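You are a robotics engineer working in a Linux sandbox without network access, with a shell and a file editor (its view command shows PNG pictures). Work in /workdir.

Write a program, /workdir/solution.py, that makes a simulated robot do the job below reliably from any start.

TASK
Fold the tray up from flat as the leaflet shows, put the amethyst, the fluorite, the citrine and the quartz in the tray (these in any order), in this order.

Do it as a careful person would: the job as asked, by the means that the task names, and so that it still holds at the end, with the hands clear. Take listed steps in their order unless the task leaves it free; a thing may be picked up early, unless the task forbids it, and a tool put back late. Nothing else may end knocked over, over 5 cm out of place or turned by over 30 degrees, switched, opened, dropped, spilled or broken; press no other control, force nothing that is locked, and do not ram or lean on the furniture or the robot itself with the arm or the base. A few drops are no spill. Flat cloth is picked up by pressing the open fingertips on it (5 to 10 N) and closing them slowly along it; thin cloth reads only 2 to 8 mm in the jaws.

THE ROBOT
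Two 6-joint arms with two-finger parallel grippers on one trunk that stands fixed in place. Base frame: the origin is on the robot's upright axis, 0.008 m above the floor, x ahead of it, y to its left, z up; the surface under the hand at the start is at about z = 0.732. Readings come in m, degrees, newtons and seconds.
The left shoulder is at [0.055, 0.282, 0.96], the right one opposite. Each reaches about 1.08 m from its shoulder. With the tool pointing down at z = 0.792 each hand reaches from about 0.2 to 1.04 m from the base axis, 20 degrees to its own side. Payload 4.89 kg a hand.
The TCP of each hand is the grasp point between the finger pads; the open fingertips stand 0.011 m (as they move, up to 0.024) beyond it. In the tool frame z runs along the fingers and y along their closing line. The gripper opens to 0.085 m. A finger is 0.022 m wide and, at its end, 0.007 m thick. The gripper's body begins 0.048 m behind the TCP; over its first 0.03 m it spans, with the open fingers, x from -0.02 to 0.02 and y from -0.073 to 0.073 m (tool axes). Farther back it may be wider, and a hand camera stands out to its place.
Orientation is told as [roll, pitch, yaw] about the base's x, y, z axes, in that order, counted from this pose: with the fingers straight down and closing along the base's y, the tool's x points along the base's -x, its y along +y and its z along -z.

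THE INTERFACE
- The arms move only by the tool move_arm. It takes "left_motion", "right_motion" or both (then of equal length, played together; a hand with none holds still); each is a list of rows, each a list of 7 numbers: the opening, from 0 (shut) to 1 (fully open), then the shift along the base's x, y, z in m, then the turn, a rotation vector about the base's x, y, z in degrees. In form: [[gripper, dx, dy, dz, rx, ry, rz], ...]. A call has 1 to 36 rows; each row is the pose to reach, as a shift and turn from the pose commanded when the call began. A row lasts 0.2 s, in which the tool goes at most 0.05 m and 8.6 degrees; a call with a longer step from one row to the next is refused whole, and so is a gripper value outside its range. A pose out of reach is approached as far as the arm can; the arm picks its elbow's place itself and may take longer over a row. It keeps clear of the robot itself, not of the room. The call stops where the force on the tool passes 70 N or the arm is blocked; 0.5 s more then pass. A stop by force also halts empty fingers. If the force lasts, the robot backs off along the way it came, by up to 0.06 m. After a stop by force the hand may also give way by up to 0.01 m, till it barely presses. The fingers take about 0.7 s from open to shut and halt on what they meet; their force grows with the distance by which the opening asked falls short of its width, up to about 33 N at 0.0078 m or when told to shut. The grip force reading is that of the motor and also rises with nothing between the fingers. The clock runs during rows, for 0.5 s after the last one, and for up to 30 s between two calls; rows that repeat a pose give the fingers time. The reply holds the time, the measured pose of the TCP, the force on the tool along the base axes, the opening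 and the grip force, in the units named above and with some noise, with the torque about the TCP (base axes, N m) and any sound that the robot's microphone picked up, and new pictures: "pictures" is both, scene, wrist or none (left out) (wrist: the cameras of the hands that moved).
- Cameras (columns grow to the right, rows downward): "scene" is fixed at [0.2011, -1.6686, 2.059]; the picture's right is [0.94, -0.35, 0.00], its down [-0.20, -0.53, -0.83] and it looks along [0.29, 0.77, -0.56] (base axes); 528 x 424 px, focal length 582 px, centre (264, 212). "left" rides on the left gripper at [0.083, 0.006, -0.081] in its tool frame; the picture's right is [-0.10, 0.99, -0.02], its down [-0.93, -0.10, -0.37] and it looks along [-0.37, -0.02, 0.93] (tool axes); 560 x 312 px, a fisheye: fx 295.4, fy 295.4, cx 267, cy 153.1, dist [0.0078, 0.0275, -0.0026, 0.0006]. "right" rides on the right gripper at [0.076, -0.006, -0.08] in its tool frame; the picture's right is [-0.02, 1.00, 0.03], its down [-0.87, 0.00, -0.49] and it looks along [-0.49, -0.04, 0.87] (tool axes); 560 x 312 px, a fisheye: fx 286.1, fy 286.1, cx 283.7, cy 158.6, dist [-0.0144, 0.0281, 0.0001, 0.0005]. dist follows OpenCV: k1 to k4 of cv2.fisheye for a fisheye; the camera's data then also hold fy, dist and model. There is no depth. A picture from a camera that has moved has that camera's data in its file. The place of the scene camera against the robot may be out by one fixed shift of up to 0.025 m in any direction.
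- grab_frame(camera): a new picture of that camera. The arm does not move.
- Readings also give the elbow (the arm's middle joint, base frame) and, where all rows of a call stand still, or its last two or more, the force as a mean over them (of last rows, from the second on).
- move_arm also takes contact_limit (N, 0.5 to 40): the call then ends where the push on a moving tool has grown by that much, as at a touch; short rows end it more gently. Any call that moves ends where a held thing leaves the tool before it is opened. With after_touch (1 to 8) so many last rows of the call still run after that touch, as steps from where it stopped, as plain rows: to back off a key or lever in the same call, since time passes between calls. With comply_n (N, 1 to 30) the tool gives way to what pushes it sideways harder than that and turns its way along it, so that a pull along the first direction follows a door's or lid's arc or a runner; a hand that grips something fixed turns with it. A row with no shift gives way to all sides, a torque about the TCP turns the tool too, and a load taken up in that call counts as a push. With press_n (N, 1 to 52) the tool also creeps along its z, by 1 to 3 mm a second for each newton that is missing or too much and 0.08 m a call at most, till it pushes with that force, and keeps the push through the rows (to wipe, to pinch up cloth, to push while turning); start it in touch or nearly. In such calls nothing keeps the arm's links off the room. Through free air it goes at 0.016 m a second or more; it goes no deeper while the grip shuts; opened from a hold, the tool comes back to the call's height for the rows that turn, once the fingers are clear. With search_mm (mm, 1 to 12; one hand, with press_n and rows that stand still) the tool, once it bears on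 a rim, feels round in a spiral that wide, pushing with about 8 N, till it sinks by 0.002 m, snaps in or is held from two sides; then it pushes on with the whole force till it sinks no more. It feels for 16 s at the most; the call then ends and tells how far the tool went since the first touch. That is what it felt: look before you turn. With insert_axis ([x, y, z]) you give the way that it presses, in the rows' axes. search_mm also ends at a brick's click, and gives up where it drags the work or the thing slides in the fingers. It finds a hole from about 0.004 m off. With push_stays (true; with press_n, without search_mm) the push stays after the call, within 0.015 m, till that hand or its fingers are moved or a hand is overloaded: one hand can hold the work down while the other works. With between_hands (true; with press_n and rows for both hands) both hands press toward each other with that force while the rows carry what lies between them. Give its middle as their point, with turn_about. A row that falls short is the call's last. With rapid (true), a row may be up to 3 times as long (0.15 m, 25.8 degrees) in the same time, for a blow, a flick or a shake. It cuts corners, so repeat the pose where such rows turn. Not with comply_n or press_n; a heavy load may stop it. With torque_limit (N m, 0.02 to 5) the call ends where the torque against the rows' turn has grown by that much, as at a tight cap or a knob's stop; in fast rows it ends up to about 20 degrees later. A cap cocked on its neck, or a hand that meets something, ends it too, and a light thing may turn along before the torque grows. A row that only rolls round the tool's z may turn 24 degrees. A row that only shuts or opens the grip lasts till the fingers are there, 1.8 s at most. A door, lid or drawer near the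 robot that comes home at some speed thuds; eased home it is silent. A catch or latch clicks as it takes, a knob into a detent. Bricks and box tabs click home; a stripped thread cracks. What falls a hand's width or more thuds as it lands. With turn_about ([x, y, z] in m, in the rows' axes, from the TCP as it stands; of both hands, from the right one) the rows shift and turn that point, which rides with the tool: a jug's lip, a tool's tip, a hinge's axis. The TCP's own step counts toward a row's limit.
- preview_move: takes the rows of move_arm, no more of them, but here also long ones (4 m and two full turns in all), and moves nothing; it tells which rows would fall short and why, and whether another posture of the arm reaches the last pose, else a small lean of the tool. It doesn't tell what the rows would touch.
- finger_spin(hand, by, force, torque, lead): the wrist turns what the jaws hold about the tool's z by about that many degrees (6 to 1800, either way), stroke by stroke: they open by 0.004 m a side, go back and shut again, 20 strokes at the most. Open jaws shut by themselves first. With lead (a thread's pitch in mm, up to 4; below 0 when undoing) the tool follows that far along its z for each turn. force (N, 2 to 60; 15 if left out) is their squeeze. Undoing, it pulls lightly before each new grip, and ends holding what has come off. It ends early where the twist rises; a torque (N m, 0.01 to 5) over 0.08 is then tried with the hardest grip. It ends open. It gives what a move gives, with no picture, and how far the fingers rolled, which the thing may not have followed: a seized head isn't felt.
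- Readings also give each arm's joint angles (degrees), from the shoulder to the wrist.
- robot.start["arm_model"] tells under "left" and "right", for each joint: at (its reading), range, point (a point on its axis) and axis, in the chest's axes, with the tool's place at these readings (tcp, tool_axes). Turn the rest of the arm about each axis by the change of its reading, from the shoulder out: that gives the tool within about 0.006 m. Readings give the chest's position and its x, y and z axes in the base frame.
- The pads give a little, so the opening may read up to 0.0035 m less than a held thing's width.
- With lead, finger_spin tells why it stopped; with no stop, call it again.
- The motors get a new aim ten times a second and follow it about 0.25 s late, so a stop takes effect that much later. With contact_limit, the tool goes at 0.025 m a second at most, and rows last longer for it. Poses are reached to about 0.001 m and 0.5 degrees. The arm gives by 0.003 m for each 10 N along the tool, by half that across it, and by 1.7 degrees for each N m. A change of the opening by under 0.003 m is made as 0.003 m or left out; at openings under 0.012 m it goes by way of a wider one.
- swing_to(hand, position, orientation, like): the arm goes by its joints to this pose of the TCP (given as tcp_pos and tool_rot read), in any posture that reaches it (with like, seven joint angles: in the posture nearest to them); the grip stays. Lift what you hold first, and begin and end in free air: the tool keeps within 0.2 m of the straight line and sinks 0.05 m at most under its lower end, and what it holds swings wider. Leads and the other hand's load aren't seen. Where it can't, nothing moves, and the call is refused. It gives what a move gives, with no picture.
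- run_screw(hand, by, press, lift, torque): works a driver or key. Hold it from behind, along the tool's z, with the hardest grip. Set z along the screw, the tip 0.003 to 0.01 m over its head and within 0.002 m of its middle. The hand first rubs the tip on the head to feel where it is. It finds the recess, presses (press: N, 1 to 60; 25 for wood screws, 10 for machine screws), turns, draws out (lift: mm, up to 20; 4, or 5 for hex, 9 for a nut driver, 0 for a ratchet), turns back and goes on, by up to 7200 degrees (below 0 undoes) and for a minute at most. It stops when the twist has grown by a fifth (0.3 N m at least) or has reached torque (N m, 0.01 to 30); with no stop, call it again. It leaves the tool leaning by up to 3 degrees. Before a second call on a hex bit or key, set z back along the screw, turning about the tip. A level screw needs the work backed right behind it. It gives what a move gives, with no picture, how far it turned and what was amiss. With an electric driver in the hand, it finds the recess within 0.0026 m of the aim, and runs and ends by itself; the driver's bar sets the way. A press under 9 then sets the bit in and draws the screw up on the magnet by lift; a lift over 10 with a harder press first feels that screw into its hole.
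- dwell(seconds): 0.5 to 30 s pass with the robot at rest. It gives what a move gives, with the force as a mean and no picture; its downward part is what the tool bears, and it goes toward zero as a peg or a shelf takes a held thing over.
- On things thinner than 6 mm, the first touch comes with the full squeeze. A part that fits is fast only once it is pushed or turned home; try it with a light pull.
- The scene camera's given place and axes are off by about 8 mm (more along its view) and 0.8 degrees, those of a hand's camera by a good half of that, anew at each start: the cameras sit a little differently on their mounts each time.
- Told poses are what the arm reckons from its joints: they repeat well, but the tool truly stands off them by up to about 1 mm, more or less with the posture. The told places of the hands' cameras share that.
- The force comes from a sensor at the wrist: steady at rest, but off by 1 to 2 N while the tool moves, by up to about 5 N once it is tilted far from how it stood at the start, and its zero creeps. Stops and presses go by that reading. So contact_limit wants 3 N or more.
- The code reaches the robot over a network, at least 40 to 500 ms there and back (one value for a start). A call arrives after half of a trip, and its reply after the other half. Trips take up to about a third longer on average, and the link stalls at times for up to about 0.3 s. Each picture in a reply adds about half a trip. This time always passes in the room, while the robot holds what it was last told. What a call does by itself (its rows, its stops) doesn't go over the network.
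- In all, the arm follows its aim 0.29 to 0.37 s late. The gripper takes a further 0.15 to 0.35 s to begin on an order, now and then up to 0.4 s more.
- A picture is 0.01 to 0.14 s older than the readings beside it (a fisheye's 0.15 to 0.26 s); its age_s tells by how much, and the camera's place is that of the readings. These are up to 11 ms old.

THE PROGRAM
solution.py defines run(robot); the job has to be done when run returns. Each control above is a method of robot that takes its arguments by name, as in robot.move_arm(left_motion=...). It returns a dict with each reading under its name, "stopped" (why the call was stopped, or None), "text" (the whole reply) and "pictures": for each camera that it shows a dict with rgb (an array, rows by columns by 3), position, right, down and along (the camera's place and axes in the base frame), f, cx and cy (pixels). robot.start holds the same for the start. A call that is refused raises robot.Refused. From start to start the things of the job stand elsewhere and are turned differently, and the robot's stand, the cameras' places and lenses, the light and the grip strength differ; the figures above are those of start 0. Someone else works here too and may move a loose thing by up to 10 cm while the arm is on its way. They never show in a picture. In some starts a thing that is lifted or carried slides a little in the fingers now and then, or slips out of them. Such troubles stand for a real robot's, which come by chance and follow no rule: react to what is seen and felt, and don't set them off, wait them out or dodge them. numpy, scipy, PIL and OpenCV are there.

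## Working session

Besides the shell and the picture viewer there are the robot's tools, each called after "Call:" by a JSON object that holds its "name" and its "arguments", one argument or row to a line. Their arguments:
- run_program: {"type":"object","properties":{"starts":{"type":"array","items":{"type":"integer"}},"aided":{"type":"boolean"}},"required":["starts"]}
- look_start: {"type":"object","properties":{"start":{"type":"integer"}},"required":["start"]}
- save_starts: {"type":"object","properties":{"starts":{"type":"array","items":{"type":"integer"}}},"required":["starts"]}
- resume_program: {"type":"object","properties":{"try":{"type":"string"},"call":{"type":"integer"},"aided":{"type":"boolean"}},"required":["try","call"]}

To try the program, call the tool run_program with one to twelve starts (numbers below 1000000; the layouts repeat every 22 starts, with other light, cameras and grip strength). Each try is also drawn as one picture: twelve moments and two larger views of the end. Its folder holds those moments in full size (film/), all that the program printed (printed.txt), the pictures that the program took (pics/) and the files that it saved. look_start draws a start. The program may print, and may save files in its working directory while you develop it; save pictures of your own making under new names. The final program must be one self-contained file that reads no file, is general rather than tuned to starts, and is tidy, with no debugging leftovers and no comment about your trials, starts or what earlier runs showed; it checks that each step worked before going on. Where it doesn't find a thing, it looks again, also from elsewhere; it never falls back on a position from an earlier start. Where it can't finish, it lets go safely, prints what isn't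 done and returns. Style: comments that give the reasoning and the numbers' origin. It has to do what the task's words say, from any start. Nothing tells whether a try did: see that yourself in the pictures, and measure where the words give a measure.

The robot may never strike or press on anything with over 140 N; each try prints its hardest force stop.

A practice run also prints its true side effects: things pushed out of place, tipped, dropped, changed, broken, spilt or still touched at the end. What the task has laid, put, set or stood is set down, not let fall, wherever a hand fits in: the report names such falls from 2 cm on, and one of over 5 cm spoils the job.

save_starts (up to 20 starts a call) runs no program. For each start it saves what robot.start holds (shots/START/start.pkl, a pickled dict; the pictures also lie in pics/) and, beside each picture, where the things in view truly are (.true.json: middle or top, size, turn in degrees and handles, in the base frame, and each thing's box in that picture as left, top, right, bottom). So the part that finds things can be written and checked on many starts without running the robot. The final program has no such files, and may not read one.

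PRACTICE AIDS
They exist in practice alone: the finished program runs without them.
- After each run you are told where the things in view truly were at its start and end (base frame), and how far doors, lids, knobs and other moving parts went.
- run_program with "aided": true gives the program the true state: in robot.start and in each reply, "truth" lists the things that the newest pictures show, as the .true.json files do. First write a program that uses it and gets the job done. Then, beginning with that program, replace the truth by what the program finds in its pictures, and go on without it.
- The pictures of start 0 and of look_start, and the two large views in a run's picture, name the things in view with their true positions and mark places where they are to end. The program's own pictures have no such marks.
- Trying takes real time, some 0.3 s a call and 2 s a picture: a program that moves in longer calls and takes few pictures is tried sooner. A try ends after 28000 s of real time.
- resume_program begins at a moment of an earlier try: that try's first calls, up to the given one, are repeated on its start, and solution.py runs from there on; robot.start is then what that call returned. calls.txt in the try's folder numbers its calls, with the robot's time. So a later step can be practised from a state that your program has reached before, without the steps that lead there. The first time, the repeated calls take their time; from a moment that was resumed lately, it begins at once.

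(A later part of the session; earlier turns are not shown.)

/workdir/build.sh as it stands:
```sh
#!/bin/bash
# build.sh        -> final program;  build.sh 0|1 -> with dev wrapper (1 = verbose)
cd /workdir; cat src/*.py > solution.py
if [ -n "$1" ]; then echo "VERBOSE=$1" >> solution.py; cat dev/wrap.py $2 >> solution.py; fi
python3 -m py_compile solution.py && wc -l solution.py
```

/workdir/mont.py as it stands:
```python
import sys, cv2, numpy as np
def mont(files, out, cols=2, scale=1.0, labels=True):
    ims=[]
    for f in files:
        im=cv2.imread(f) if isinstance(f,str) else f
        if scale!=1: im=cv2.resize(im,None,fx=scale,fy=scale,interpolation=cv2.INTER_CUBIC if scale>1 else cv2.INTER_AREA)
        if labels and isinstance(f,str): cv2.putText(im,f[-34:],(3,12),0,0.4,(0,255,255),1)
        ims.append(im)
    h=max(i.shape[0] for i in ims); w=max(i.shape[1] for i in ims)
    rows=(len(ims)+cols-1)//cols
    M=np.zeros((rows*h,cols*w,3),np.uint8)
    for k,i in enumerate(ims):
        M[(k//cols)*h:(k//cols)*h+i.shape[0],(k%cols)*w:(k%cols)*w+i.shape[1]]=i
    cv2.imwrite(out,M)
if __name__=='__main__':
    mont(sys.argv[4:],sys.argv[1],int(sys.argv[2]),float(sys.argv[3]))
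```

```bash
cd /workdir && cat src/5_strokes.py
```

```text
# ---------------------------------------------------------------- the strokes that fold

# A crease keeps a little over half of the angle that it was bent to, and some ten degrees more if
# it is held there a while. So what has to stand square by itself is bent to 155 or 170 degrees.
# Each hand works on the end of the tray that lies on its own side.

def leaning(tray, hand, outward=0, forward=0):
    """Tool axes with the jaws closing along the tray and the camera on the robot's side. The wrist
    leans by these angles toward the hand's own end of the tray and toward the robot."""
    z = -unit(Z + tray.U * SIDE[hand] * sin(outward) / cos(outward) + tray.V * sin(forward) / cos(forward))
    x = unit(tray.V - z * (tray.V @ z))
    return np.column_stack([x, np.cross(z, x), z])


def finger(tray, hand, u, v, z, R, spot=(0, 0, 0)):
    """The shut fingers at a place on the tray; u counts toward the hand's own end."""
    return tip_at(tray.at(SIDE[hand] * u, v, z), R, 0.0, spot)


def behind(angle, radius, offset):
    """A point behind a panel folded to this angle: how far out from its crease, and how far up."""
    return radius * cos(angle) + offset * sin(angle), radius * sin(angle) - offset * cos(angle)


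def waiting(tray, hand):
    """Out of the other hand's way and sight."""
    return finger(tray, hand, 0.2, 0, 0.15, leaning(tray, hand, 20))


def watching(tray, hand):
    """From here the camera sees the whole tray past the other hand."""
    return finger(tray, hand, 0.13, 0.03, 0.15, leaning(tray, hand, 20))


def wall_pose(tray, hand, angle, radius=0.036):
    """The fingertips' corner under the front wall. Leaning any more, the arm would meet the trunk."""
    out, up = behind(angle, radius, CARD / 2)
    R = leaning(tray, hand, 10, np.interp(angle, (40, 130), (35, 25)))
    return finger(tray, hand, 0.01, WALL_V + out, CARD / 2 + up, R, -FINGER * X)


def ear_pose(tray, hand, side, angle):
    """The fingers bear on the ear first with their narrow side, later with their back."""
    out, inward = behind(angle, 0.038, CARD / 2 + 0.006 * abs(sin(angle)) + FINGER * abs(cos(angle)))
    return finger(tray, hand, EAR_U + out, side * (WALL_V - inward), 0.013, leaning(tray, hand, 22))


def flap_pose(tray, hand, angle, overlap=0.01):
    """The fingertips' upper corner under the corner of an end flap that overhangs the table. It
    reaches farther under as the flap rises."""
    out, up = behind(angle, FLAP_END - END_U - overlap - np.interp(angle, (0, 40), (0, 0.01)), CARD / 2)
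    return finger(tray, hand, END_U + out, 0.056, CARD / 2 + up, leaning(tray, hand, 45, 20),
                  (-FINGER, -SIDE[hand] * 0.007, 0))


def on_inner_wall(outer, tipped, offset=0.004):
    """(u, z) of a fingertip 33 mm along the inner wall, when the outer wall stands at `outer`
    degrees and the inner one is tipped inward from upright. The wall's top takes half the bend."""
    top = min(90, (tipped + outer - 90) / 2)
    out, up = behind(90 + tipped, 0.033, offset)
    return (END_U + WALL * cos(outer) - (INNER_U - TOP_U) * sin(top) + out,
            CARD / 2 + WALL * sin(outer) + (INNER_U - TOP_U) * cos(top) + up)


def inner_tip(tray, hand, u, z, lean, width=0.0):
    """The tip of the finger that is nearer the tray's middle, rounded to 2 mm, at (u, z)."""
    return tip_at(tray.at(SIDE[hand] * u, 0, z), leaning(tray, hand, lean), width,
                  (0, -SIDE[hand] * (width / 2 + 0.002), -0.002))


def under_flap(tray, hand):
    """Just outside and below the end of a flap that has been lifted off the table."""
    return inner_tip(tray, hand, FLAP_END + 0.006, 0.025, 45)


def round_flap(tray, hand, angle):
    """The open jaws round a curled flap, with the lower fingertip behind its outer wall."""
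    out, up = behind(angle, 0.038, CARD / 2)
    R = leaning(tray, hand, np.interp(angle, (40, 86), (45, 30)))
    return tip_at(tray.at(SIDE[hand] * (END_U + out), 0, up), R, 0.075, (0, SIDE[hand] * 0.075 / 2, 0))


def astride(tray, hand, tipped):
    """One finger rolls the inner wall down while the other keeps the outer wall from falling back."""
    u, z = on_inner_wall(np.interp(tipped, (75, 110), (84, 89)), tipped)
    lean = np.interp(tipped, (75, 90, 110, 150), (17, 22, 22, 0))  # keeps the load on the pad's side
    outside = END_U + np.interp(tipped, (75, 100, 120), (0.014, 0.007, 0.003))
    return inner_tip(tray, hand, u, z, lean, (outside - u + 0.002 * sin(lean)) / cos(lean) - 0.002)


# ---------------------------------------------------------------- where to work

# The blank is folded with its middle this far behind the table's edge: far enough to lie firm, and
# near enough for the front wall and 30 mm of the end flaps to overhang, so a finger gets under them.
FOLD_INSIDE = 0.036
TURN_INSIDE = 0.08   # the flat blank is squared up here, as it wanders while it turns
FILL_INSIDE = 0.12   # the finished tray stands 5 cm clear of the edge


def body(hand, pose):
    """Points on the outside of a hand and under its wrist, whose joints are 0.11 m across."""
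    wrist = wrist_joints(hand, pose)[:, None] + 0.055 * np.array([X, -X, Y, -Y, -Z])
    return np.concatenate([*hand_hulls(pose), *wrist])


def box_gap(points, half):
    return np.linalg.norm(np.maximum(np.abs(points[..., :2]) - half, 0), axis=-1)


def route_gap(route, points):
    """How near the flat blank comes to these points while it slides along a route of trays."""
    steps = [step for a, b in zip(route, route[1:]) for step in a.steps_to(b)]
    return np.min([box_gap(step.local(points), half) for step in steps
                   for half in ((FLAP_END, WALL_V), (EAR_END, WALL_V + WALL))], 0)


def site_gap(site, points):
    """How near these points come to the blank as it is turned round, or to the low hands at its ends."""
    local = site.local(points)
    return np.minimum(box_gap(local, 0) - np.hypot(FLAP_END, WALL_V), box_gap(local, (0.32, 0.035)))


def work_gap(route, points):
    return np.minimum(route_gap(route, points), site_gap(route[-1], points))


def in_the_way(route, minerals):
    return work_gap(route, minerals) < MINERAL_RADIUS + 0.02


def plan_route(tray, table):
    """Chooses a place along the table's edge and the way there: clear of other things, near the
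    middle between the arms, and with few minerals to set aside."""
    others = table.grid.at(table.z)[(table.room > 0) & (table.room <= table.grid.step)]
    least_gap = min(0.025, route_gap([tray, tray], others).min(initial=1))
    minerals = np.reshape(table.minerals, (-1, 3))
    options = []
    for y in np.arange(-0.24, 0.25, 0.02):
        site = tray.moved(table.place(FOLD_INSIDE, y), 90 + table.angle)
        poses = [(hand, pose) for hand in HANDS for pose in (
            under_flap(site, hand), flap_pose(site, hand, 0), ear_pose(site, hand, -1, -10),
            finger(site, hand, 0, 0, 0.09, leaning(site, hand, 20)))]
        points = np.concatenate([body(*pose) for pose in poses])
        shortfalls = [0.02 - min(spare_reach(*pose) for pose in poses),
                      0.02 - site_gap(site, others).min(initial=1),
                      (0.06 - table.room_at(points[points[:, 2] < table.z + TALL]).min()) / 4]
        for first_y in (tray.middle[1], y):
            pivot = table.place(TURN_INSIDE, first_y)
            route = [tray.moved(tray.middle, tray.yaw), tray.moved(pivot, tray.yaw),
                     tray.moved(pivot, site.yaw), site]
            short = np.maximum([*shortfalls, least_gap - route_gap(route, others).min(initial=1)], 0).sum()
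            # One more mineral to move weighs as much as 2 mm of missing room, or 0.18 m off the middle.
            cost = np.sum(in_the_way(route, minerals)) + 500 * short + 30 * y ** 2 + abs(y - tray.middle[1])
            options.append((cost, route))
    return min(options, key=lambda option: option[0])[1]
```

```bash
cd /workdir && sed -n 1,400p src/6_job.py
```

```text
# ---------------------------------------------------------------- looking, and moving the tray

class Bench:
    """Knows where things are, by looking and touching, and moves the hands among them."""

    def __init__(self, robot):
        self.rig = Rig(robot)
        self.tray = Tray(0.74)  # a table's usual height, till the cameras and a touch tell better
        self.table = None

    def obstacles(self, points):
        """(level distance, height) for each thing. The tall ones come first and get 30 mm more,
        as they may overhang their feet."""
        table = self.table
        found = [(table.room_at(points) - 0.03, TALL),
                 (self.tray.gap(points), np.max(np.concatenate(self.tray.outlines())[:, 2]) - table.z)]
        return found + [(np.linalg.norm((points - mineral)[:, :2], axis=1) - MINERAL_RADIUS, MINERAL_TOP)
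                        for mineral in table.minerals]

    def arch(self, hand, goal, laden=False):
        """A way to the pose that rises just enough to pass 15 mm over whatever is on it."""
        path = [self.rig.aim[hand]] + self.rig.rows(hand, [goal], 0.15)
        load = np.array([turn(Z, angle) @ (MINERAL_RADIUS, 0, -0.005) for angle in range(0, 360, 30)])
        bodies = [np.r_[body(hand, pose), fingertips(pose) + load * laden] for pose in path]
        # A hand that starts or ends beside something tall only has to come no nearer to it.
        ends = np.r_[bodies[0], bodies[-1]]
        beside = self.obstacles(ends)[0][0][ends[:, 2] < self.table.z + TALL].min(initial=0.018) - 0.003
        heights = []
        for pose, points in zip(path, bodies):
            lifts = [self.table.z + top + 0.015 - points[gaps < (beside if top == TALL else 0.015), 2]
                     for gaps, top in self.obstacles(points)]
            heights.append(pose.p[2] + np.concatenate(lifts).max(initial=0))
        # Up one step early, down one step late, and no dips in between.
        heights = ndimage.maximum_filter1d(heights, 3, mode="nearest")
        heights = np.minimum(np.maximum.accumulate(heights), np.maximum.accumulate(heights[::-1])[::-1])
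        path = [raised(pose, z - pose.p[2]) for pose, z in zip(path, heights)]
        return [within_reach(hand, pose, 0.005) for pose in path] + [goal]

    def hop(self, hand, goal, *then):
        self.rig.travel({hand: self.arch(hand, within_reach(hand, goal)) + list(then)})

    def rise(self, hand, height=0.11):
        """Straight up, till the fingertips are so high over the table: by default, above any flap."""
        pose = self.rig.aim[hand]
        lift = self.tray.middle[2] + height - fingertips(pose)[2]
        if lift > 0:
            self.rig.travel({hand: [within_reach(hand, raised(pose, lift), 0.005)]})

    def aloft(self, hand, x=0.6, y=0.45):
        """An upright pose above everything on the table; by default out at the hand's own side."""
        return Pose(np.array([x, SIDE[hand] * y, self.tray.middle[2] + TALL + 0.09]), TOOL_DOWN, 0.0)

    def withdraw(self, hands=HANDS):
        paths = {}
        for hand in hands:
            self.rise(hand)
            pose, rest = self.rig.aim[hand], self.aloft(hand)
            if np.linalg.norm(pose.p - rest.p) > 0.03:
                paths[hand] = [within_reach(hand, raised(pose, rest.p[2] - pose.p[2])), rest]
        if paths:
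            self.rig.travel(paths)

    def free_hand(self, point, hands=HANDS):
        """The hand whose shoulder is nearest this place, with the other one out of its way. Near
        the middle, the one that is there already wins."""
        def distance(hand):
            return np.linalg.norm(point - [shoulder(hand), self.rig.aim[hand].p], axis=1) @ (1, 0.05)

        hand = min(hands, key=distance)
        self.withdraw([OTHER[hand]])
        return hand

    def survey(self, attempt):
        """Six pictures from above, so far apart that what one thing hides in one shows in another.
        Each further attempt takes them from other places."""
        self.withdraw()
        views, shift = [], 0.04 * (0, 1, -1)[attempt % 3]
        for x, y in ((0.76, 0.45), (0.79, 0.17), (0.62, 0.2)):
            self.rig.travel({hand: [within_reach(hand, self.aloft(hand, x + shift, y + abs(shift)))]
                             for hand in HANDS})
            views += [self.rig.look(hand) for hand in HANDS]
        self.withdraw()
        return views

    def over_tray(self, hand, yaw):
        """A view from 0.22 m up, where the flat blank just fits into the picture beside the fingers."""
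        R = turn(Z, yaw) @ TOOL_DOWN
        self.hop(hand, tip_at(self.tray.middle + 0.22 * Z + 0.05 * R[:, 0], R))
        return self.rig.look(hand)

    def touch(self, hand, pose, margin):
        """Feels downward for a surface that lies within `margin` of the fingertips in this pose."""
        self.hop(hand, raised(pose, 0.08), raised(pose, margin))
        return self.rig.go(hand, [raised(pose, -margin)], speed=0.01, contact_limit=3)

    def calibrate(self):
        """Finds the flat blank, touches it for the table's height and then uses its outline, seen
        from many sides, to learn how the cameras really sit on the hands."""
        rig, tray = self.rig, self.tray
        mounts = list(rig.mount.values())
        for attempt in range(4):
            views = self.survey(attempt)
            search_tray(tray, views, Grid(*WORKSPACE, 0.005))
            # Till the cameras are calibrated, up to half of the edges may be missed.
            if not np.nanmean(fit_tray(tray, views, (0.015, 0.01), height=True)) > 0.4:
                continue
            self.table = Table(views, tray)
            toucher = self.free_hand(tray.middle)
            for hand in (OTHER[toucher], toucher):
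                self.withdraw([OTHER[hand]])
                views += [self.over_tray(hand, yaw) for yaw in (-40, 40)]
            if not self.touch(toucher, within_reach(toucher, tip_at(tray.middle, TOOL_DOWN)), 0.035):
                continue
            tray.middle[2] = rig.tip(toucher)[2] - CARD
            self.rise(toucher)
            if np.nanmin(fit_tray(tray, views, (0.015, 0.006, 0.003), mounts=mounts)) > 0.8:
                self.table = Table(views, tray)
                return
            for mount in mounts:
                mount[:] = 0
        raise GiveUp("the flat tray wasn't found")

    def track_tray(self, views, grid=None):
        """Refits the tray where it was, and searches the grid unless that fits well: a true fit finds
        about 85 % of its edges, a false one under half. Flat card is lighter than the table; shaded
        walls needn't be, so a second search goes by the silhouette. Tells whether it was found."""
        best, last = 0.6, self.tray
        for search in (None, "light", "silhouette") if grid else (None,):
            tray = copy.deepcopy(last)
            if search == "light":
                search_tray(tray, views, grid)
            elif search == "silhouette":
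                search_tray(tray, [self.table.blacked_out(view, tray) for view in views], grid)
            share = np.nanmean(fit_tray(tray, views, (0.012, 0.006, 0.003), folds=tray.loose()))
            if share > best:
                best, self.tray = share, tray
            if best > 0.78:
                break
        return self.tray is not last

    def look_round(self, attempt=0):
        """Finds the tray and the minerals anew."""
        for extra in range(3):
            views = self.survey(attempt + extra)
            if self.track_tray(views, Grid(*WORKSPACE, 0.004)):
                self.table.sort_out(views, self.tray)
                return
        raise GiveUp("the tray can't be found any more")

    def find_tray(self):
        """Finds the tray and returns a view of it from straight above."""
        for attempt, yaw in enumerate((0, 0, 0, 30, -30)):
            expected = self.tray.middle
            view = self.over_tray(self.free_hand(expected), yaw)
            if not self.track_tray([view], Grid(expected, 0.36, 0.004)):
                self.look_round(attempt)
            elif np.linalg.norm(self.tray.middle - expected) < 0.04:
                return view
        raise GiveUp("the tray doesn't look as it should")

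    def slide_blank(self, goal, end=0):
        """Slides the flat blank under the open fingertips: rubber holds on card better than card
        does on the table. They shift it by its base, but turn it only by pulling an end round."""
        rig, tray = self.rig, self.tray
        pose = tip_at(tray.at(end * (END_U + TOP_U) / 2, -0.012, 0.008),
                      turn(Z, 90 * end) @ leaning(tray, "left"), JAW)
        hand = self.free_hand(pose.p)
        self.hop(hand, raised(pose, 0.05))
        if not rig.go(hand, [within_reach(hand, pose)], speed=0.025, contact_limit=8):
            rig.go(hand, [rig.aim[hand]], rest=6, press_n=12, push_stays=True)
            self.lead_tray(hand, goal, speed=0.05, spin=20, press_n=12)
        self.rise(hand)

    def shift_by_wall(self, goal):
        """Moves the tray over the table by a long wall that stands, pinched from above. The wrist
        starts a quarter turn against the way that it will go."""
        rig, tray, side = self.rig, self.tray, self.tray.standing_wall
        hand = self.free_hand(tray.middle)
        out, up = behind(tray.fold["wall", side], 0.022, 0)
        R = (turn(tray.U, side * (tray.fold["wall", side] - 90))
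             @ turn(Z, -90 if goal.yaw > tray.yaw else 90) @ leaning(tray, hand))
        wide, shut = (tip_at(tray.at(0, side * (WALL_V + out), up), R, width) for width in (0.03, 0.0))
        self.hop(hand, raised(wide, 0.045))
        if not rig.go(hand, [wide], speed=0.025, contact_limit=5):
            rig.go(hand, [shut], speed=0.005, rest=4)
            self.lead_tray(hand, goal, speed=0.06, spin=30)
            rig.go(hand, [rig.aim[hand]._replace(width=wide.width)], rest=4)
        self.rise(hand)

    def lead_tray(self, hand, goal, **options):
        """Moves the hand as if it were fixed to the tray, till the tray lies at the goal."""
        tray, pose = self.tray, self.rig.aim[hand]
        self.rig.go(hand, [Pose(step.at(*tray.local(pose.p)), step.axes @ tray.axes.T @ pose.R, pose.width)
                           for step in tray.steps_to(goal)], rest=2, **options)
        tray.middle, tray.yaw = goal.middle.copy(), goal.yaw
        if not 0 <= tray.yaw < 180:
            tray.swap_ends()

    def settle_tray(self, place, within=0.007):
        """Brings the tray to this place, looking again after each move. Along the table's edge it
        may be twice as far off."""
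        for _ in range(10):
            self.find_tray()
            tray = self.tray
            off, askew = np.linalg.norm(place.local(tray.middle) * (0.5, 1, 0)), place.yaw - tray.yaw
            if off < within and abs(askew) < 2.5:  # which is 9 mm at the blank's ends
                return
            if tray.standing_wall:
                self.shift_by_wall(place)
            elif off > 0.025 or abs(askew) < 2.5:
                self.slide_blank(tray.moved(place.middle, tray.yaw))
            else:  # by the end that lies farther from the edge; the blank follows by four fifths
                pull = np.clip(1.25 * askew + np.sign(askew), -50, 50)
                self.slide_blank(tray.moved(tray.middle, tray.yaw + pull), np.sign(askew))
        raise GiveUp("the tray doesn't slide to where it is wanted")

    def park_tray(self, farthest=np.inf):
        """Slides the tray to where it is filled, if it is too near the edge or farther in than this."""
        tray, inside = self.tray, self.table.inside(self.tray.middle)
        if not FILL_INSIDE - 0.035 < inside < farthest:
            shift = (FILL_INSIDE - inside) * self.table.inward
            self.settle_tray(tray.moved(tray.middle + shift, tray.yaw), within=0.02)


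# ---------------------------------------------------------------- folding

# The least angles at which the creases have to rest: the long walls and ears near enough to square
# for an end to close over them, and the end flaps high enough for a finger to get beneath.
ENOUGH = {"wall": 76, "ear": 70, "outer": 22}


class Folder:
    """Folds the blank at the table's edge: one hand holds the base down while the other works."""

    def __init__(self, bench, site):
        self.bench, self.rig, self.site = bench, bench.rig, site
        self.holder = None

    @property
    def tray(self):
        return self.bench.tray

    def fold(self):
        """The leaflet's order: long walls, ears, end walls, inner walls."""
        first = self.bench.free_hand(self.site.middle)
        second = OTHER[first]
        self.crease(first, ("wall", 1), self.bend_wall)
        self.turn_round()
        self.crease(first, ("wall", 1), self.bend_wall)
        for hand in (first, second):
            for side in (1, -1):
                self.crease(hand, ("ear", SIDE[hand], side), partial(self.turn_ear, side))
        self.square_walls(second)
        for hand in (second, first):
            self.crease(hand, ("outer", SIDE[hand]), self.lift_flap)
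        for hand in (first, second):
            self.lock_end(hand)
        self.release()

    def crease(self, hand, name, stroke):
        """Makes the stroke till the camera sees that the crease stays folded."""
        for _ in range(4):
            self.hold(OTHER[hand])
            with suppress(StrokeStopped):
                stroke(hand)
            self.bench.rise(hand)
            self.inspect(hand, name)
            if self.tray.fold[name] >= ENOUGH[name[0]]:
                return
        raise GiveUp("a crease of the tray (%s) doesn't stay folded" % name[0])

    def inspect(self, hand, name=None):
        """Looks where the tray lies and how far this crease stands. Tells whether it still lies firm
        with its flaps' corners over the edge; if not, puts it back."""
        bench = self.bench
        if not self.holder:
            bench.hop(OTHER[hand], waiting(self.tray, OTHER[hand]))
        bench.hop(hand, watching(self.tray, hand))
        view = self.rig.look(hand)
        if name:
            search_crease(self.tray, view, name)
        if bench.track_tray([view]):
            overhang = [-bench.table.inside(self.tray.at(u, 0.055, 0)) for u in (-0.18, 0.18)]
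            if min(overhang) > 0.004 and bench.table.inside(self.tray.middle) > 0.02:
                return True
        self.release()
        bench.settle_tray(self.site)
        return False

    def hold(self, hand):
        """Presses the base down. A long wall takes about 6 N to bend and levers the base up, so the
        hand then presses hard and leans out of the way. Later it presses less and stands more
        upright in the middle, to stay clear of the ends."""
        walls_up = self.tray.fold["wall", 1] >= ENOUGH["wall"]
        u, lean, force = (0.01, 20, 25) if walls_up else (0.045, 33, 40)
        for _ in range(4):
            if self.holder == hand:
                return
            self.release()
            if not self.inspect(OTHER[hand]):
                continue
            pose = finger(self.tray, hand, u, 0, 0.009, leaning(self.tray, hand, lean))
            self.bench.hop(hand, raised(pose, 0.08))
            self.holder = hand
            if not self.rig.go(hand, [pose], speed=0.025, contact_limit=8):
                self.rig.go(hand, [pose], rest=7, press_n=force, push_stays=True, insert_axis=[0, 0, -1])
            if self.inspect(OTHER[hand]):
                off = self.tray.local(self.rig.tip(hand)) - (SIDE[hand] * u, 0, CARD)
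                if np.linalg.norm(off) > 0.01 or self.rig.force(hand)[2] < force / 2:
                    self.release()
        raise GiveUp("the tray can't be held down")

    def release(self):
        if self.holder:
            self.bench.rise(self.holder)
            self.holder = None

    def push(self, hand, poses, speed, **options):
        if self.rig.go(hand, poses, speed=speed, **options):
            raise StrokeStopped

    def bend_wall(self, hand):
        """Bends the overhanging long wall up and over; any farther would bend its ears back. It is
        held there till the crease has set, and then eased back."""
        pose_at = partial(wall_pose, self.tray, hand)
        self.bench.hop(hand, raised(pose_at(-22, 0.065), 0.1), pose_at(-22, 0.065))
        self.push(hand, [pose_at(-32, 0.044)] + [pose_at(angle) for angle in range(-16, 155, 10)], 0.035)
        self.rig.dwell(15)
        self.push(hand, [pose_at(angle) for angle in range(130, 50, -15)], 0.1)

    def turn_round(self):
        """Brings the other long wall to the table's edge."""
        self.release()
        for _ in range(3):
            self.bench.shift_by_wall(self.site.moved(self.site.middle, self.site.yaw + 180))
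            self.bench.settle_tray(self.site)
            if self.tray.standing_wall == -1:
                return
        raise GiveUp("the tray can't be turned round")

    def turn_ear(self, side, hand):
        """Comes down well outside the ear, which leans out with its wall, and sweeps it inward."""
        pose_at = partial(ear_pose, self.tray, hand, side)
        outside = finger(self.tray, hand, 0.13, side * 0.125, 0.013, pose_at(0).R)
        self.bench.hop(hand, raised(outside, 0.07), outside)
        self.push(hand, [pose_at(angle) for angle in range(-10, 171, 10)], 0.05, rest=2)
        self.push(hand, [pose_at(angle) for angle in range(155, 60, -15)], 0.1)

    def square_walls(self, hand):
        """Bending the ears splays the long walls by some degrees; the end walls need them square."""
        self.hold(OTHER[hand])
        for side in (-1, 1):
            outside, square = (finger(self.tray, hand, 0.07, side * (WALL_V + FINGER + gap), 0.035,
                                      leaning(self.tray, hand, 22)) for gap in (0.026, -0.002))
            self.bench.hop(hand, raised(outside, 0.05), outside)
            self.rig.go(hand, [square, square, square, outside], speed=0.04)
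            self.bench.rise(hand, 0.085)

    def lift_flap(self, hand):
        """Stands the end flap up from beneath its overhanging corner. It sinks back halfway."""
        pose_at = partial(flap_pose, self.tray, hand)
        self.bench.hop(hand, raised(pose_at(-8, -0.012), 0.1), pose_at(-8, -0.012))
        self.push(hand, [pose_at(angle) for angle in range(-10, 85, 9)], 0.06, rest=2)
        self.push(hand, [pose_at(angle) for angle in (70, 55, 40, 30)] + [pose_at(30, -0.025)], 0.1)

    def lock_end(self, hand):
        """Rolls the inner wall over the ears and down, till its tabs are heard to click home."""
        end, clicks = SIDE[hand], self.rig.clicks
        for stand_up in [self.tip_inner_wall] + 3 * [self.catch_flap]:
            self.hold(OTHER[hand])
            with suppress(StrokeStopped):
                stand_up(hand)
                if self.tuck_inner_wall(hand):
                    self.press_home(hand)
            self.bench.rise(hand)
            if self.rig.clicks > clicks:
                self.tray.lock(end)
                return
            # Let go unlocked, each crease springs back by nearly half.
            self.tray.fold.update({("outer", end): 52, ("top", end): 57, ("inner", end): 32})
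            self.inspect(hand)
        raise GiveUp("the tabs of an end wall don't go into their slots")

    def tip_inner_wall(self, hand):
        """The shut fingers stand the flap up and tip its inner wall over. Once the creases have set,
        the jaws open so that one finger stays on it while the other steps outside the end wall."""
        at = partial(inner_tip, self.tray, hand)
        self.bench.hop(hand, at(FLAP_END + 0.026, 0.1, 45), under_flap(self.tray, hand))
        self.push(hand, [at(*on_inner_wall(angle, angle - 85, 0.006), np.interp(angle, (20, 90), (45, 35)))
                         for angle in range(20, 91, 10)], 0.06)
        self.push(hand, [at(*on_inner_wall(91, tipped), np.interp(tipped, (0, 75), (35, 17)))
                         for tipped in range(15, 76, 10)], 0.03)
        self.rig.dwell(10)
        opening = [at(*on_inner_wall(84, 73), 17, width) for width in np.linspace(0, 0.05, 13)]
        self.push(hand, opening, 0.02, rest=2)
        self.push(hand, [astride(self.tray, hand, 81)], 0.02)

    def catch_flap(self, hand):
```

```bash
cd /workdir && cat dev/wrap.py; ls runs/051_start26415/pics/*.png | xargs -n1 basename | tr '\n' ' '
```

```text
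# ======== dev wrapper (not part of the final program)
import pickle, time, traceback, builtins, io, zlib
_run=run; _log=open('log.txt','w'); T={}; N=[0]; OLD={}; REC=[]; B=[None]
def L(*a): builtins.print(f'#{N[0]}',*a,file=_log); _log.flush()
AB={('wall',1):'fw',('wall',-1):'bw'}
for e,c in ((1,'l'),(-1,'r')): AB.update({('outer',e):c+'ow',('top',e):c+'wt',('inner',e):c+'iw',('ear',e,1):c+'fe',('ear',e,-1):c+'be'})
def note(r):
    t=r.get('truth') or []
    if isinstance(t,dict): t=t.get('things',t)
    for x in t: T[x['name']]=x
def changes():
    now={''.join(w[0] for w in n.split()[1:]):round(t['now']) for n,t in sorted(T.items()) if 'now' in t}
    for n in ('tray',*MINERALS):
        if n in T: t=T[n]; now[n[:4]]=(*(round(c*1000) for c in t['centre']),round(t['yaw']),t['tilt'])
    ch={k:v for k,v in now.items() if np.max(np.abs(np.subtract(v,OLD.get(k,0))))>1}
    OLD.update(ch); return ' '.join(f'{k}={v}'.replace(', ',',') for k,v in ch.items())
class Spy:
    def __init__(s,robot): s.r=robot; note(robot.start)
    def __getattr__(s,k):
        f=getattr(s.r,k)
        if k not in ('move_arm','grab_frame','dwell','swing_to'): return f
        def g(**kw):
            r=f(**kw); N[0]+=1; note(r)
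            if k!='grab_frame':
                extra=[l for l in r['text'].split('\n') if l and not l.startswith(('left_','right_','chest','clock','stops so far')) and 'joints allow' not in l and 'changed by as much' not in l and 'hardest press' not in l]
                if extra: L('   >>',' / '.join(extra)[:230],*([r['left_contact_force'],r['right_contact_force'],tipq('left'),tipq('right'),changes()] if 'its limit' in str(r['stopped']) else []))
            return r
        return g
def pack(views): return [(dict(v.picture,rgb=cv2.imencode('.png',np.asarray(v.picture['rgb'],np.uint8))[1]),v.hand,v.mount.copy(),v.poses) for v in views]
_vi=View.__init__
def vi(s,picture,hand,mount,poses): _vi(s,picture,hand,mount,poses); s.poses={h:tuple(p) for h,p in poses.items()}
View.__init__=vi
def hook(cls,name,after=None,before=None):
    f=getattr(cls,name) if cls else globals()[name]
    def g(*a,**k):
        b=before(*a,**k) if before else None
        r=f(*a,**k)
        rig=B[0].rig; F=' '.join(h[0].upper()+','.join(f'{x:.0f}' for x in rig.force(h))+f"/{rig.last[h+'_grip_width']*1e3:.0f}/{rig.last[h+'_grip_force']:.0f}" for h in HANDS)
        L(f"t{rig.last['clock']:.0f}",name,after(r,*a,**k) if after else (r if isinstance(r,(bool,np.bool_)) else ''),F,'|',changes()); return r
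    setattr(cls,name,g) if cls else globals().__setitem__(name,g)
def traystate(t): return (t.middle.copy(),t.yaw,t.scale,dict(t.fold))
def terr(t):
    if 'tray' not in T: return f'at {t.middle.round(3)} {t.yaw:.1f}'
    return 'err '+','.join(f'{x:.1f}' for x in (t.middle+Z*CARD/2-T['tray']['centre'])*1e3)+f";{wrap(t.yaw-T['tray']['yaw'],180):.1f}"
def rec(kind,views,**k): REC.append(dict(kind=kind,n=N[0],views=pack(views),tray=traystate(B[0].tray),truth=dict(T),**k))
hook(None,'fit_tray',lambda r,t,*a,**k:f"{np.round(r,2)} {terr(t)} "+' '.join(f'{AB[n]}~{v:.0f}' for n,v in t.fold.items() if n in k.get('folds',())))
hook(None,'search_crease',lambda r,t,v,n,*a:' '.join(f'{AB[k]}~{t.fold[k]:.0f}' for k in [n]+[('top',n[1]),('inner',n[1])]*(n[0]=='outer')),lambda t,v,n,*a:rec('crease',[v],name=n))
hook(None,'search_tray')
hook(None,'find_block',lambda r,*a:r and f'{r.foot.round(3)} {r.yaw} {r.size:.2f}',lambda v,near:rec('block',v,near=near))
hook(None,'minerals_in',lambda r,t,v:str([tuple((p*1e3).round().tolist()) for p in r]),lambda t,v:rec('in',[v]))
hook(None,'name_mineral',lambda r,*a:r)
hook(None,'plan_route',lambda r,*a:f'{r[-1].middle.round(3)} {r[-1].yaw}')
hook(Table,'sort_out',lambda r,t,*a:str([tuple(m[:2].round(3).tolist()) for m in t.minerals]),lambda t,v,*a:rec('table',v))
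_tt=Bench.track_tray
def tt(s,views,*a,**k): rec('track',views); return _tt(s,views,*a,**k)
Bench.track_tray=tt
_bi=Bench.__init__
def bi(s,robot): _bi(s,robot); B[0]=s
Bench.__init__=bi
def tipq(h): return '('+','.join(f'{x:.0f}' for x in B[0].tray.local(B[0].rig.tip(h))*1e3)+')'
hook(Bench,'slide_blank'); hook(Bench,'shift_by_wall'); hook(Bench,'touch',lambda r,s,h,*a:tipq(h))
for n in ('bend_wall','turn_ear','square_walls','lift_flap','tip_inner_wall','catch_flap','tuck_inner_wall','press_home'): hook(Folder,n)
if VERBOSE: hook(Folder,'push',lambda r,s,h,*a,**k:tipq(h))
hook(Mover,'choose_grip',lambda r,s,h,*a:f"{h} {Rotation.from_matrix(r.pose.R@TOOL_DOWN).as_euler('ZYX',degrees=True).round()} {r.fits_tray}")
for n in ('take','let_go','move'): hook(Mover,n)
hook(Mover,'carry',lambda r,s,h,*a:f'{r} {tipq(h)}')
def snap(*a,**k):
    b=B[0]; pickle.dump(dict(tray=traystate(b.tray),table={k:(v.astype(np.float16) if k in('room','margin') else v) for k,v in b.table.__dict__.items() if k!='grid'},mount=b.rig.mount,aim={h:tuple(p) for h,p in b.rig.aim.items()}),open(f'state{N[0]}.pkl','wb')); L('SNAP')
def restore(robot,blob):
    import base64; d=pickle.loads(zlib.decompress(base64.b64decode(blob))); b=Bench(robot); t=b.tray
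    t.middle,t.yaw,t.scale,t.fold=d['tray']; [t.lock(e) for e in (1,-1) if t.fold['inner',e]==90]; b.table=Table.__new__(Table); b.table.__dict__.update(d['table']); b.table.grid=Grid(*WORKSPACE,0.003)
    b.table.room=b.table.room.astype(float); b.table.margin=b.table.margin.astype(float)
    b.rig.mount=d['mount']; b.rig.aim={h:Pose(*p) for h,p in d['aim'].items()}; return b
def after_snap(cls,name):
    f=getattr(cls,name)
    def g(*a,**k):
        n=N[0]; r=f(*a,**k)
        if N[0]>n: snap()
        return r
    setattr(cls,name,g)
after_snap(Folder,'release'); after_snap(Bench,'shift_by_wall')
def run(robot):
    try: _run(Spy(robot))
    except Exception: L(traceback.format_exc()); raise
    finally: pickle.dump(REC,open('rec.pkl','wb'))
000_left.png 000_right.png 000_scene.png 003_left.png 005_right.png 007_left.png 008_right.png 011_left.png 012_right.png 016_left.png 018_left.png 022_right.png 025_right.png 033_right.png 035_right.png 045_right.png 059_right.png 061_right.png 071_right.png 075_right.png 081_right.png 090_right.png 106_right.png 109_right.png 115_right.png 124_right.png 131_right.png 138_right.png 142_left.png 148_left.png 155_left.png 162_left.png 175_left.png 180_right.png 185_right.png 192_right.png 224_right.png 250_right.png 275_right.png 301_right.png 305_right.png 314_right.png 
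```

```bash
cd /workdir && sed -n 400,470p src/6_job.py; cat src/1_core.py
```

```text
    def catch_flap(self, hand):
        """Stands up a flap that has sprung back with its inner wall already curled over."""
        pose_at = partial(round_flap, self.tray, hand)
        outside = pose_at(40)._replace(p=pose_at(40).p - 0.03 * pose_at(40).R[:, 2])
        self.bench.hop(hand, raised(outside, 0.08), outside)
        self.push(hand, [pose_at(angle) for angle in range(40, 86, 9)], 0.04, rest=1)

    def tuck_inner_wall(self, hand):
        """Rolls the inner wall down and pinches it to the outer one. Its tabs scrape over the base
        on the way, so the pinch goes low, where it has the most leverage. The jaws lag behind the
        arm, hence the short steps. Tells whether they met the three layers of card."""
        def low(u, z=0.008):
            return inner_tip(tray, hand, u, z, 0, END_U + 0.001 - u)

        rig, tray = self.rig, self.tray
        steps = [[astride(tray, hand, max(90, tipped - 9)), astride(tray, hand, tipped)]
                 for tipped in range(90, 151, 20)]
        steps += [[low(0.074, 0.021)], [low(0.068)]] + [[low(u)] for u in np.linspace(0.074, 0.094, 6)]
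        steps += [[finger(tray, hand, END_U - 0.0035, 0, 0.008, leaning(tray, hand))] * 3]
        for poses in steps:
            # Scraping card may jolt the hand; only a stop that drives it off its way ends the stroke.
            stopped = rig.go(hand, poses, speed=0.02, rest=2)
            if stopped and np.linalg.norm(rig.aim[hand].p - poses[-1].p) > 0.006:
                break
        pinched = abs(rig.measured(hand).width - (INNER_U - TOP_U + CARD)) < 0.004
        rig.go(hand, [rig.aim[hand]._replace(width=0.035)], rest=4)
        self.bench.rise(hand, 0.075)
        return pinched

    def press_home(self, hand):
        """Presses on the double wall's top; the tabs take 5 to 20 N."""
        pose = finger(self.tray, hand, END_U - 0.0035, 0, WALL + CARD + 0.006, leaning(self.tray, hand))
        self.rig.travel({hand: [raised(pose, 0.02)] * 4 + [pose]})  # the jaws shut before it goes down
        for force in (8, 20):
            self.rig.go(hand, [self.rig.aim[hand]], rest=7, press_n=force, push_stays=True)


# ---------------------------------------------------------------- carrying the minerals

Grip = namedtuple("Grip", "pose foot fits_tray")
LIFT = 0.018             # a block is carried low, so that it comes to no harm if it slips
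OVER_WALL = WALL + 0.02  # and this high into the tray
SQUEEZED = 0.028         # the jaws' aim: well under a block's width, so they close farther if it slips
# Where the blocks go in the tray (u, v): two by two, with room for a finger on both sides of each.
PLACES = [(u, v) for u in (-0.037, 0.037) for v in (-0.032, 0.032)]


def setting_down(grip, foot, yaw):
    """The hand's pose with the gripped block's foot at this place and the jaws turned to this yaw."""
    R = turn(Z, yaw - np.degrees(np.arctan2(-grip.pose.R[0, 1], grip.pose.R[1, 1])))
    return Pose(foot + R @ (grip.pose.p - grip.foot), R @ grip.pose.R, SQUEEZED)


class Mover:
    """Takes the minerals by their blocks and sets them down, aside or in the tray."""

    def __init__(self, bench):
        self.bench, self.rig = bench, bench.rig
        self.contents = []  # (u, v) of the minerals seen in the tray
        self.names = []     # their names, and that of the one last reached for
        self.misses = []    # where reaching for a mineral came to nothing

    @property
    def missing(self):
        return [name for name in MINERALS if name not in self.names[:len(self.contents)]]

    @property
    def located(self):
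        return len(self.contents) + len(self.bench.table.minerals)

    def misses_at(self, point):
"""Folds a card tray up from its flat blank and puts four minerals into it.

1. The hand cameras find the blank, the table's front edge, the minerals and all that has to be
   kept clear of. A touch gives the table's height.
2. No finger gets under card that lies on a table. So the blank is slid to the table's edge, where
   its flaps overhang; minerals that are in the way are set aside first.
3. One hand holds the base down while the other folds in the leaflet's order: long walls, ears,
   end walls, inner walls. The camera checks each fold, and the tabs have to be heard to click.
4. The tray is slid back from the edge. Each mineral is taken by its block, lowered into the tray
   by touch, and then looked for there.

Lengths are in m, angles in degrees and forces in N; places are in the robot's base frame.
"""
import copy
import re
from collections import namedtuple
from contextlib import suppress
from functools import partial

import cv2
import numpy as np
from scipy import ndimage, optimize
from scipy.spatial.transform import Rotation

HANDS = ("left", "right")
SIDE = {"left": 1, "right": -1}
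OTHER = {"left": "right", "right": "left"}
X, Y, Z = np.eye(3)
TOOL_DOWN = np.diag([-1.0, 1.0, -1.0])  # tool axes at roll = pitch = yaw = 0
JAW = 0.085                             # full opening
FINGER = 0.0113                         # half a finger's width, along the tool's x
WORKSPACE = (0.85, 0.0), (0.45, 0.9)    # middle and half size of all that the arms can reach

Pose = namedtuple("Pose", "p R width")  # TCP, tool axes as columns, opening in m


class GiveUp(Exception):
    """The job can't go on; the message says why."""


class StrokeStopped(Exception):
    """A folding stroke met too much force."""


# ---------------------------------------------------------------- the arms

def sin(degrees):
    return np.sin(np.radians(degrees))


def cos(degrees):
    return np.cos(np.radians(degrees))


def unit(v):
    v = np.asarray(v, float)
    return v / np.maximum(np.linalg.norm(v, axis=-1, keepdims=True), 1e-12)


def turn(axis, degrees):
    return Rotation.from_rotvec(unit(axis) * degrees, degrees=True).as_matrix()


def wrap(degrees, period):
    """The equivalent angle nearest to zero, for a shape that repeats with this period."""
    return (degrees + period / 2) % period - period / 2


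def tip_length(width):
    """How far the fingertips stand beyond the TCP: 11 mm open and 24 mm shut, on 57.5 mm links."""
    return np.sqrt(0.0575 ** 2 - (width / 2 - 0.0055) ** 2) - 0.033


def fingertips(pose):
    return pose.p + pose.R[:, 2] * tip_length(pose.width)


def raised(pose, height):
    return pose._replace(p=pose.p + Z * height)


def tip_at(point, R, width=0.0, spot=(0, 0, 0)):
    """The pose that puts the fingertips' middle, or a spot beside it (tool axes), at the point."""
    return Pose(np.asarray(point, float) - R @ (Z * tip_length(width) + spot), R, width)


def shoulder(hand):
    """Where the arm's first two axes meet (from the robot's arm model)."""
    return np.array([0.06, 0.42 * SIDE[hand], 0.96])


def wrist_joints(hand, pose):
    """The wrist's three joints, from the hand to the forearm. The arm model has the first
    0.242 m behind the TCP, and 0.1 and 0.127 m between them."""
    last = pose.p - 0.242 * pose.R[:, 2]
    ahead = (last - shoulder(hand)) * (1, 1, 0)
    swing = np.degrees(np.arcsin(0.127 / np.linalg.norm(ahead)))
    across = turn(Z, 90 + SIDE[hand] * swing) @ unit(ahead)
    middle = last - 0.1 * unit(np.cross(pose.R[:, 2], across))
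    return np.array([last, middle, middle + 0.127 * SIDE[hand] * across])


def spare_reach(hand, pose):
    """How far the upper arm and forearm, 0.817 m together, are from fully stretched."""
    return 0.817 - np.linalg.norm(wrist_joints(hand, pose)[-1] - shoulder(hand))


def reaches(hand, point):
    """Whether the hand can hang upright over this place on the table."""
    return spare_reach(hand, tip_at(point + 0.03 * Z, TOOL_DOWN, 0.05)) > 0.01


def within_reach(hand, pose, spare=0.02):
    """The pose, drawn back toward the shoulder as far as needed."""
    while spare_reach(hand, pose) < spare:
        pose = pose._replace(p=pose.p + 0.003 * unit((shoulder(hand) - pose.p) * (1, 1, 0)))
    return pose


class Rig:
    """Moves the hands through absolute poses and keeps the newest readings."""

    def __init__(self, robot):
        self.robot = robot
        self.last = robot.start
        self.aim = {hand: self.measured(hand) for hand in HANDS}
        self.mount = {hand: np.zeros(6) for hand in HANDS}
        self.clicks = 0

    def measured(self, hand):
        R = Rotation.from_euler("xyz", self.last[hand + "_tool_rot"], degrees=True).as_matrix()
        return Pose(np.array(self.last[hand + "_tcp_pos"]), R @ TOOL_DOWN,
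                    float(np.clip(self.last[hand + "_grip_width"], 0, JAW)))

    def tip(self, hand):
        return fingertips(self.measured(hand))

    def force(self, hand):
        return np.array(self.last.get(hand + "_mean force", self.last[hand + "_contact_force"]))

    def sync(self, hand):
        """Rows count from the commanded pose, which stops, presses and limits change untold."""
        self.aim[hand] = self.measured(hand)._replace(width=self.aim[hand].width)

    def note(self, reply):
        self.last = reply
        for line in reply["text"].splitlines():
            if line.startswith("heard"):
                self.clicks += line.count("click")

    def rows(self, hand, poses, speed, spin=40):
        """Poses 0.2 s apart along straight lines, at so many m and degrees a second at most."""
        rows, a = [], self.aim[hand]
        for b in poses:
            turned = Rotation.from_matrix(b.R @ a.R.T).as_rotvec(degrees=True)
            count = max(np.linalg.norm(b.p - a.p) / speed, np.linalg.norm(turned) / spin) / 0.2
            count = max(1, int(np.ceil(count - 1e-6)))
            for t in np.arange(1, count + 1) / count:
                R = Rotation.from_rotvec(turned * t, degrees=True).as_matrix() @ a.R
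                rows.append(Pose(a.p + (b.p - a.p) * t, R, a.width + (b.width - a.width) * t))
            a = b
        return rows

    def move(self, paths, speed=0.2, spin=40, rest=0, laden=False, **options):
        """Plays {hand: poses}, then `rest` rows standing still. Returns why it stopped, or None."""
        rows = {hand: self.rows(hand, poses, speed, spin) for hand, poses in paths.items()}
        count = max(map(len, rows.values())) + rest
        for path in rows.values():
            path += path[-1:] * (count - len(path))
        for first in range(0, count, 36):  # a call takes 36 rows at most
            motions = {}
            for hand, path in rows.items():
                a = self.aim[hand]
                motions[hand + "_motion"] = [
                    np.r_[np.clip(b.width / JAW, 0, 1), b.p - a.p,
                          Rotation.from_matrix(b.R @ a.R.T).as_rotvec(degrees=True)].tolist()
                    for b in path[first:first + 36]]
            self.note(self.robot.move_arm(**motions, **options))
            stopped = self.last["stopped"]
            for hand, path in rows.items():
                self.aim[hand] = path[first:first + 36][-1]
                if stopped or "press_n" in options or hand + " hand out of reach" in self.last["text"]:
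                    self.sync(hand)
            # Card that parts from both fingers is told as a lost grip; unless laden, that is no trouble.
            parted = stopped and not laden and re.search(r"row (\d+).*held thing left", stopped)
            if parted:
                done = first + int(parted[1]) - 1
                return self.move({hand: path[done:] for hand, path in rows.items()}, speed, spin, **options)
            if stopped:
                return stopped
        return None

    def go(self, hand, poses, **options):
        return self.move({hand: poses}, **options)

    def travel(self, paths, speed=0.22):
        """A move through free air, where the measured pose at rest is the commanded one."""
        stopped = self.move(paths, speed, rest=2)
        if stopped:
            raise GiveUp("an arm was stopped on its way (%s)" % stopped)
        for hand in paths:
            self.sync(hand)

    def dwell(self, seconds):
        self.note(self.robot.dwell(seconds=seconds))

    def look(self, hand):
        picture = self.robot.grab_frame(camera=hand)["pictures"][hand]
        return View(picture, hand, self.mount[hand], {h: self.measured(h) for h in HANDS})
```

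```bash
cd /workdir && p=runs/051_start26415/pics; python3 mont.py tmp/m.png 2 1.2 $p/180_right.png $p/185_right.png $p/192_right.png $p/224_right.png $p/250_right.png $p/275_right.png $p/301_right.png $p/305_right.png; ls runs/051_start26415; ls $p | head -12; cat $p/192_right.json
```

```text
calls.txt
film
film.png
pics
printed.txt
solution.py
000_left.json
000_left.png
000_right.json
000_right.png
000_scene.json
000_scene.png
003_left.json
003_left.png
005_right.json
005_right.png
007_left.json
007_left.png
{"position": [0.4936, -0.1733, 0.994], "right": [0.0894, 0.9461, 0.3113], "down": [0.8906, -0.2159, 0.4003], "along": [0.4459, 0.2414, -0.8619], "f": 304.0, "cx": 274.3, "cy": 156.3, "fy": 304.0, "dist": [0.0008, 0.0218, -0.0004, 0.0007], "model": "fisheye", "age_s": 0.226}
```

View /workdir/tmp/m.png

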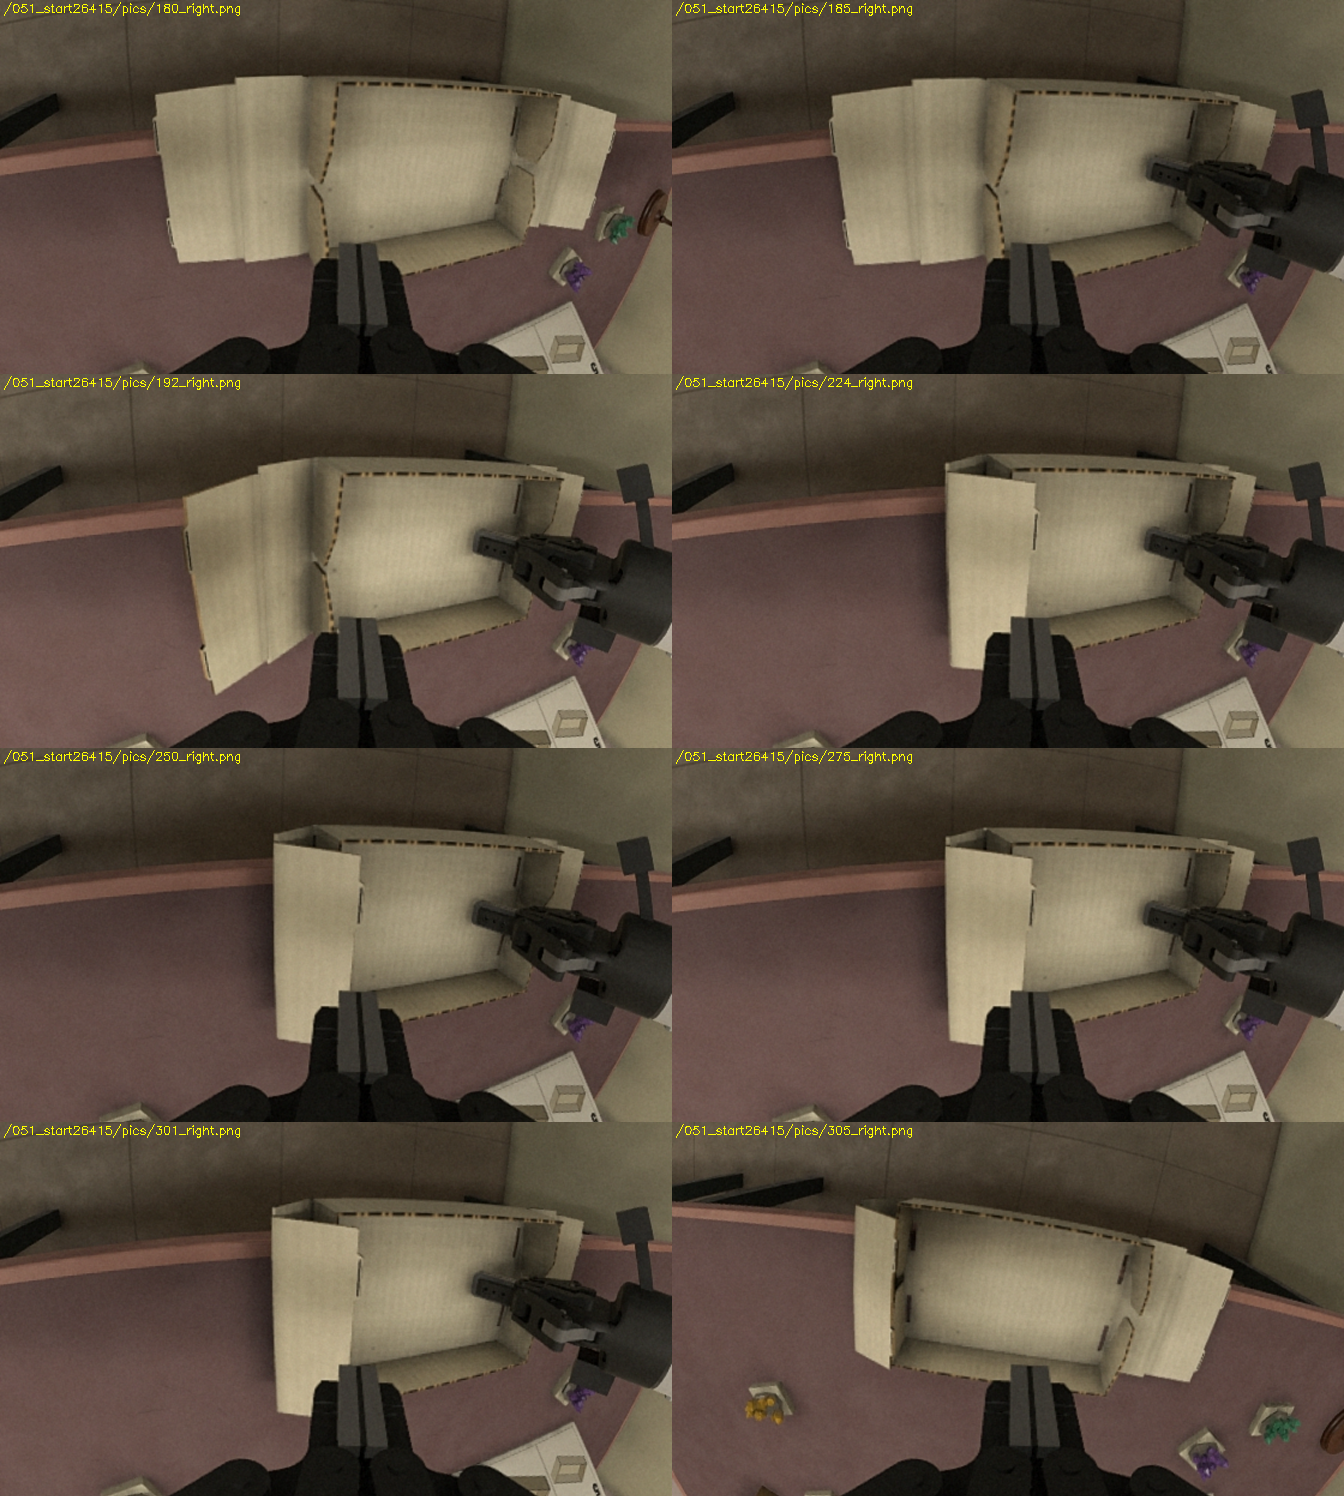

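```bash
cd /workdir && ./build.sh 1
```

```text
1683 solution.py
```

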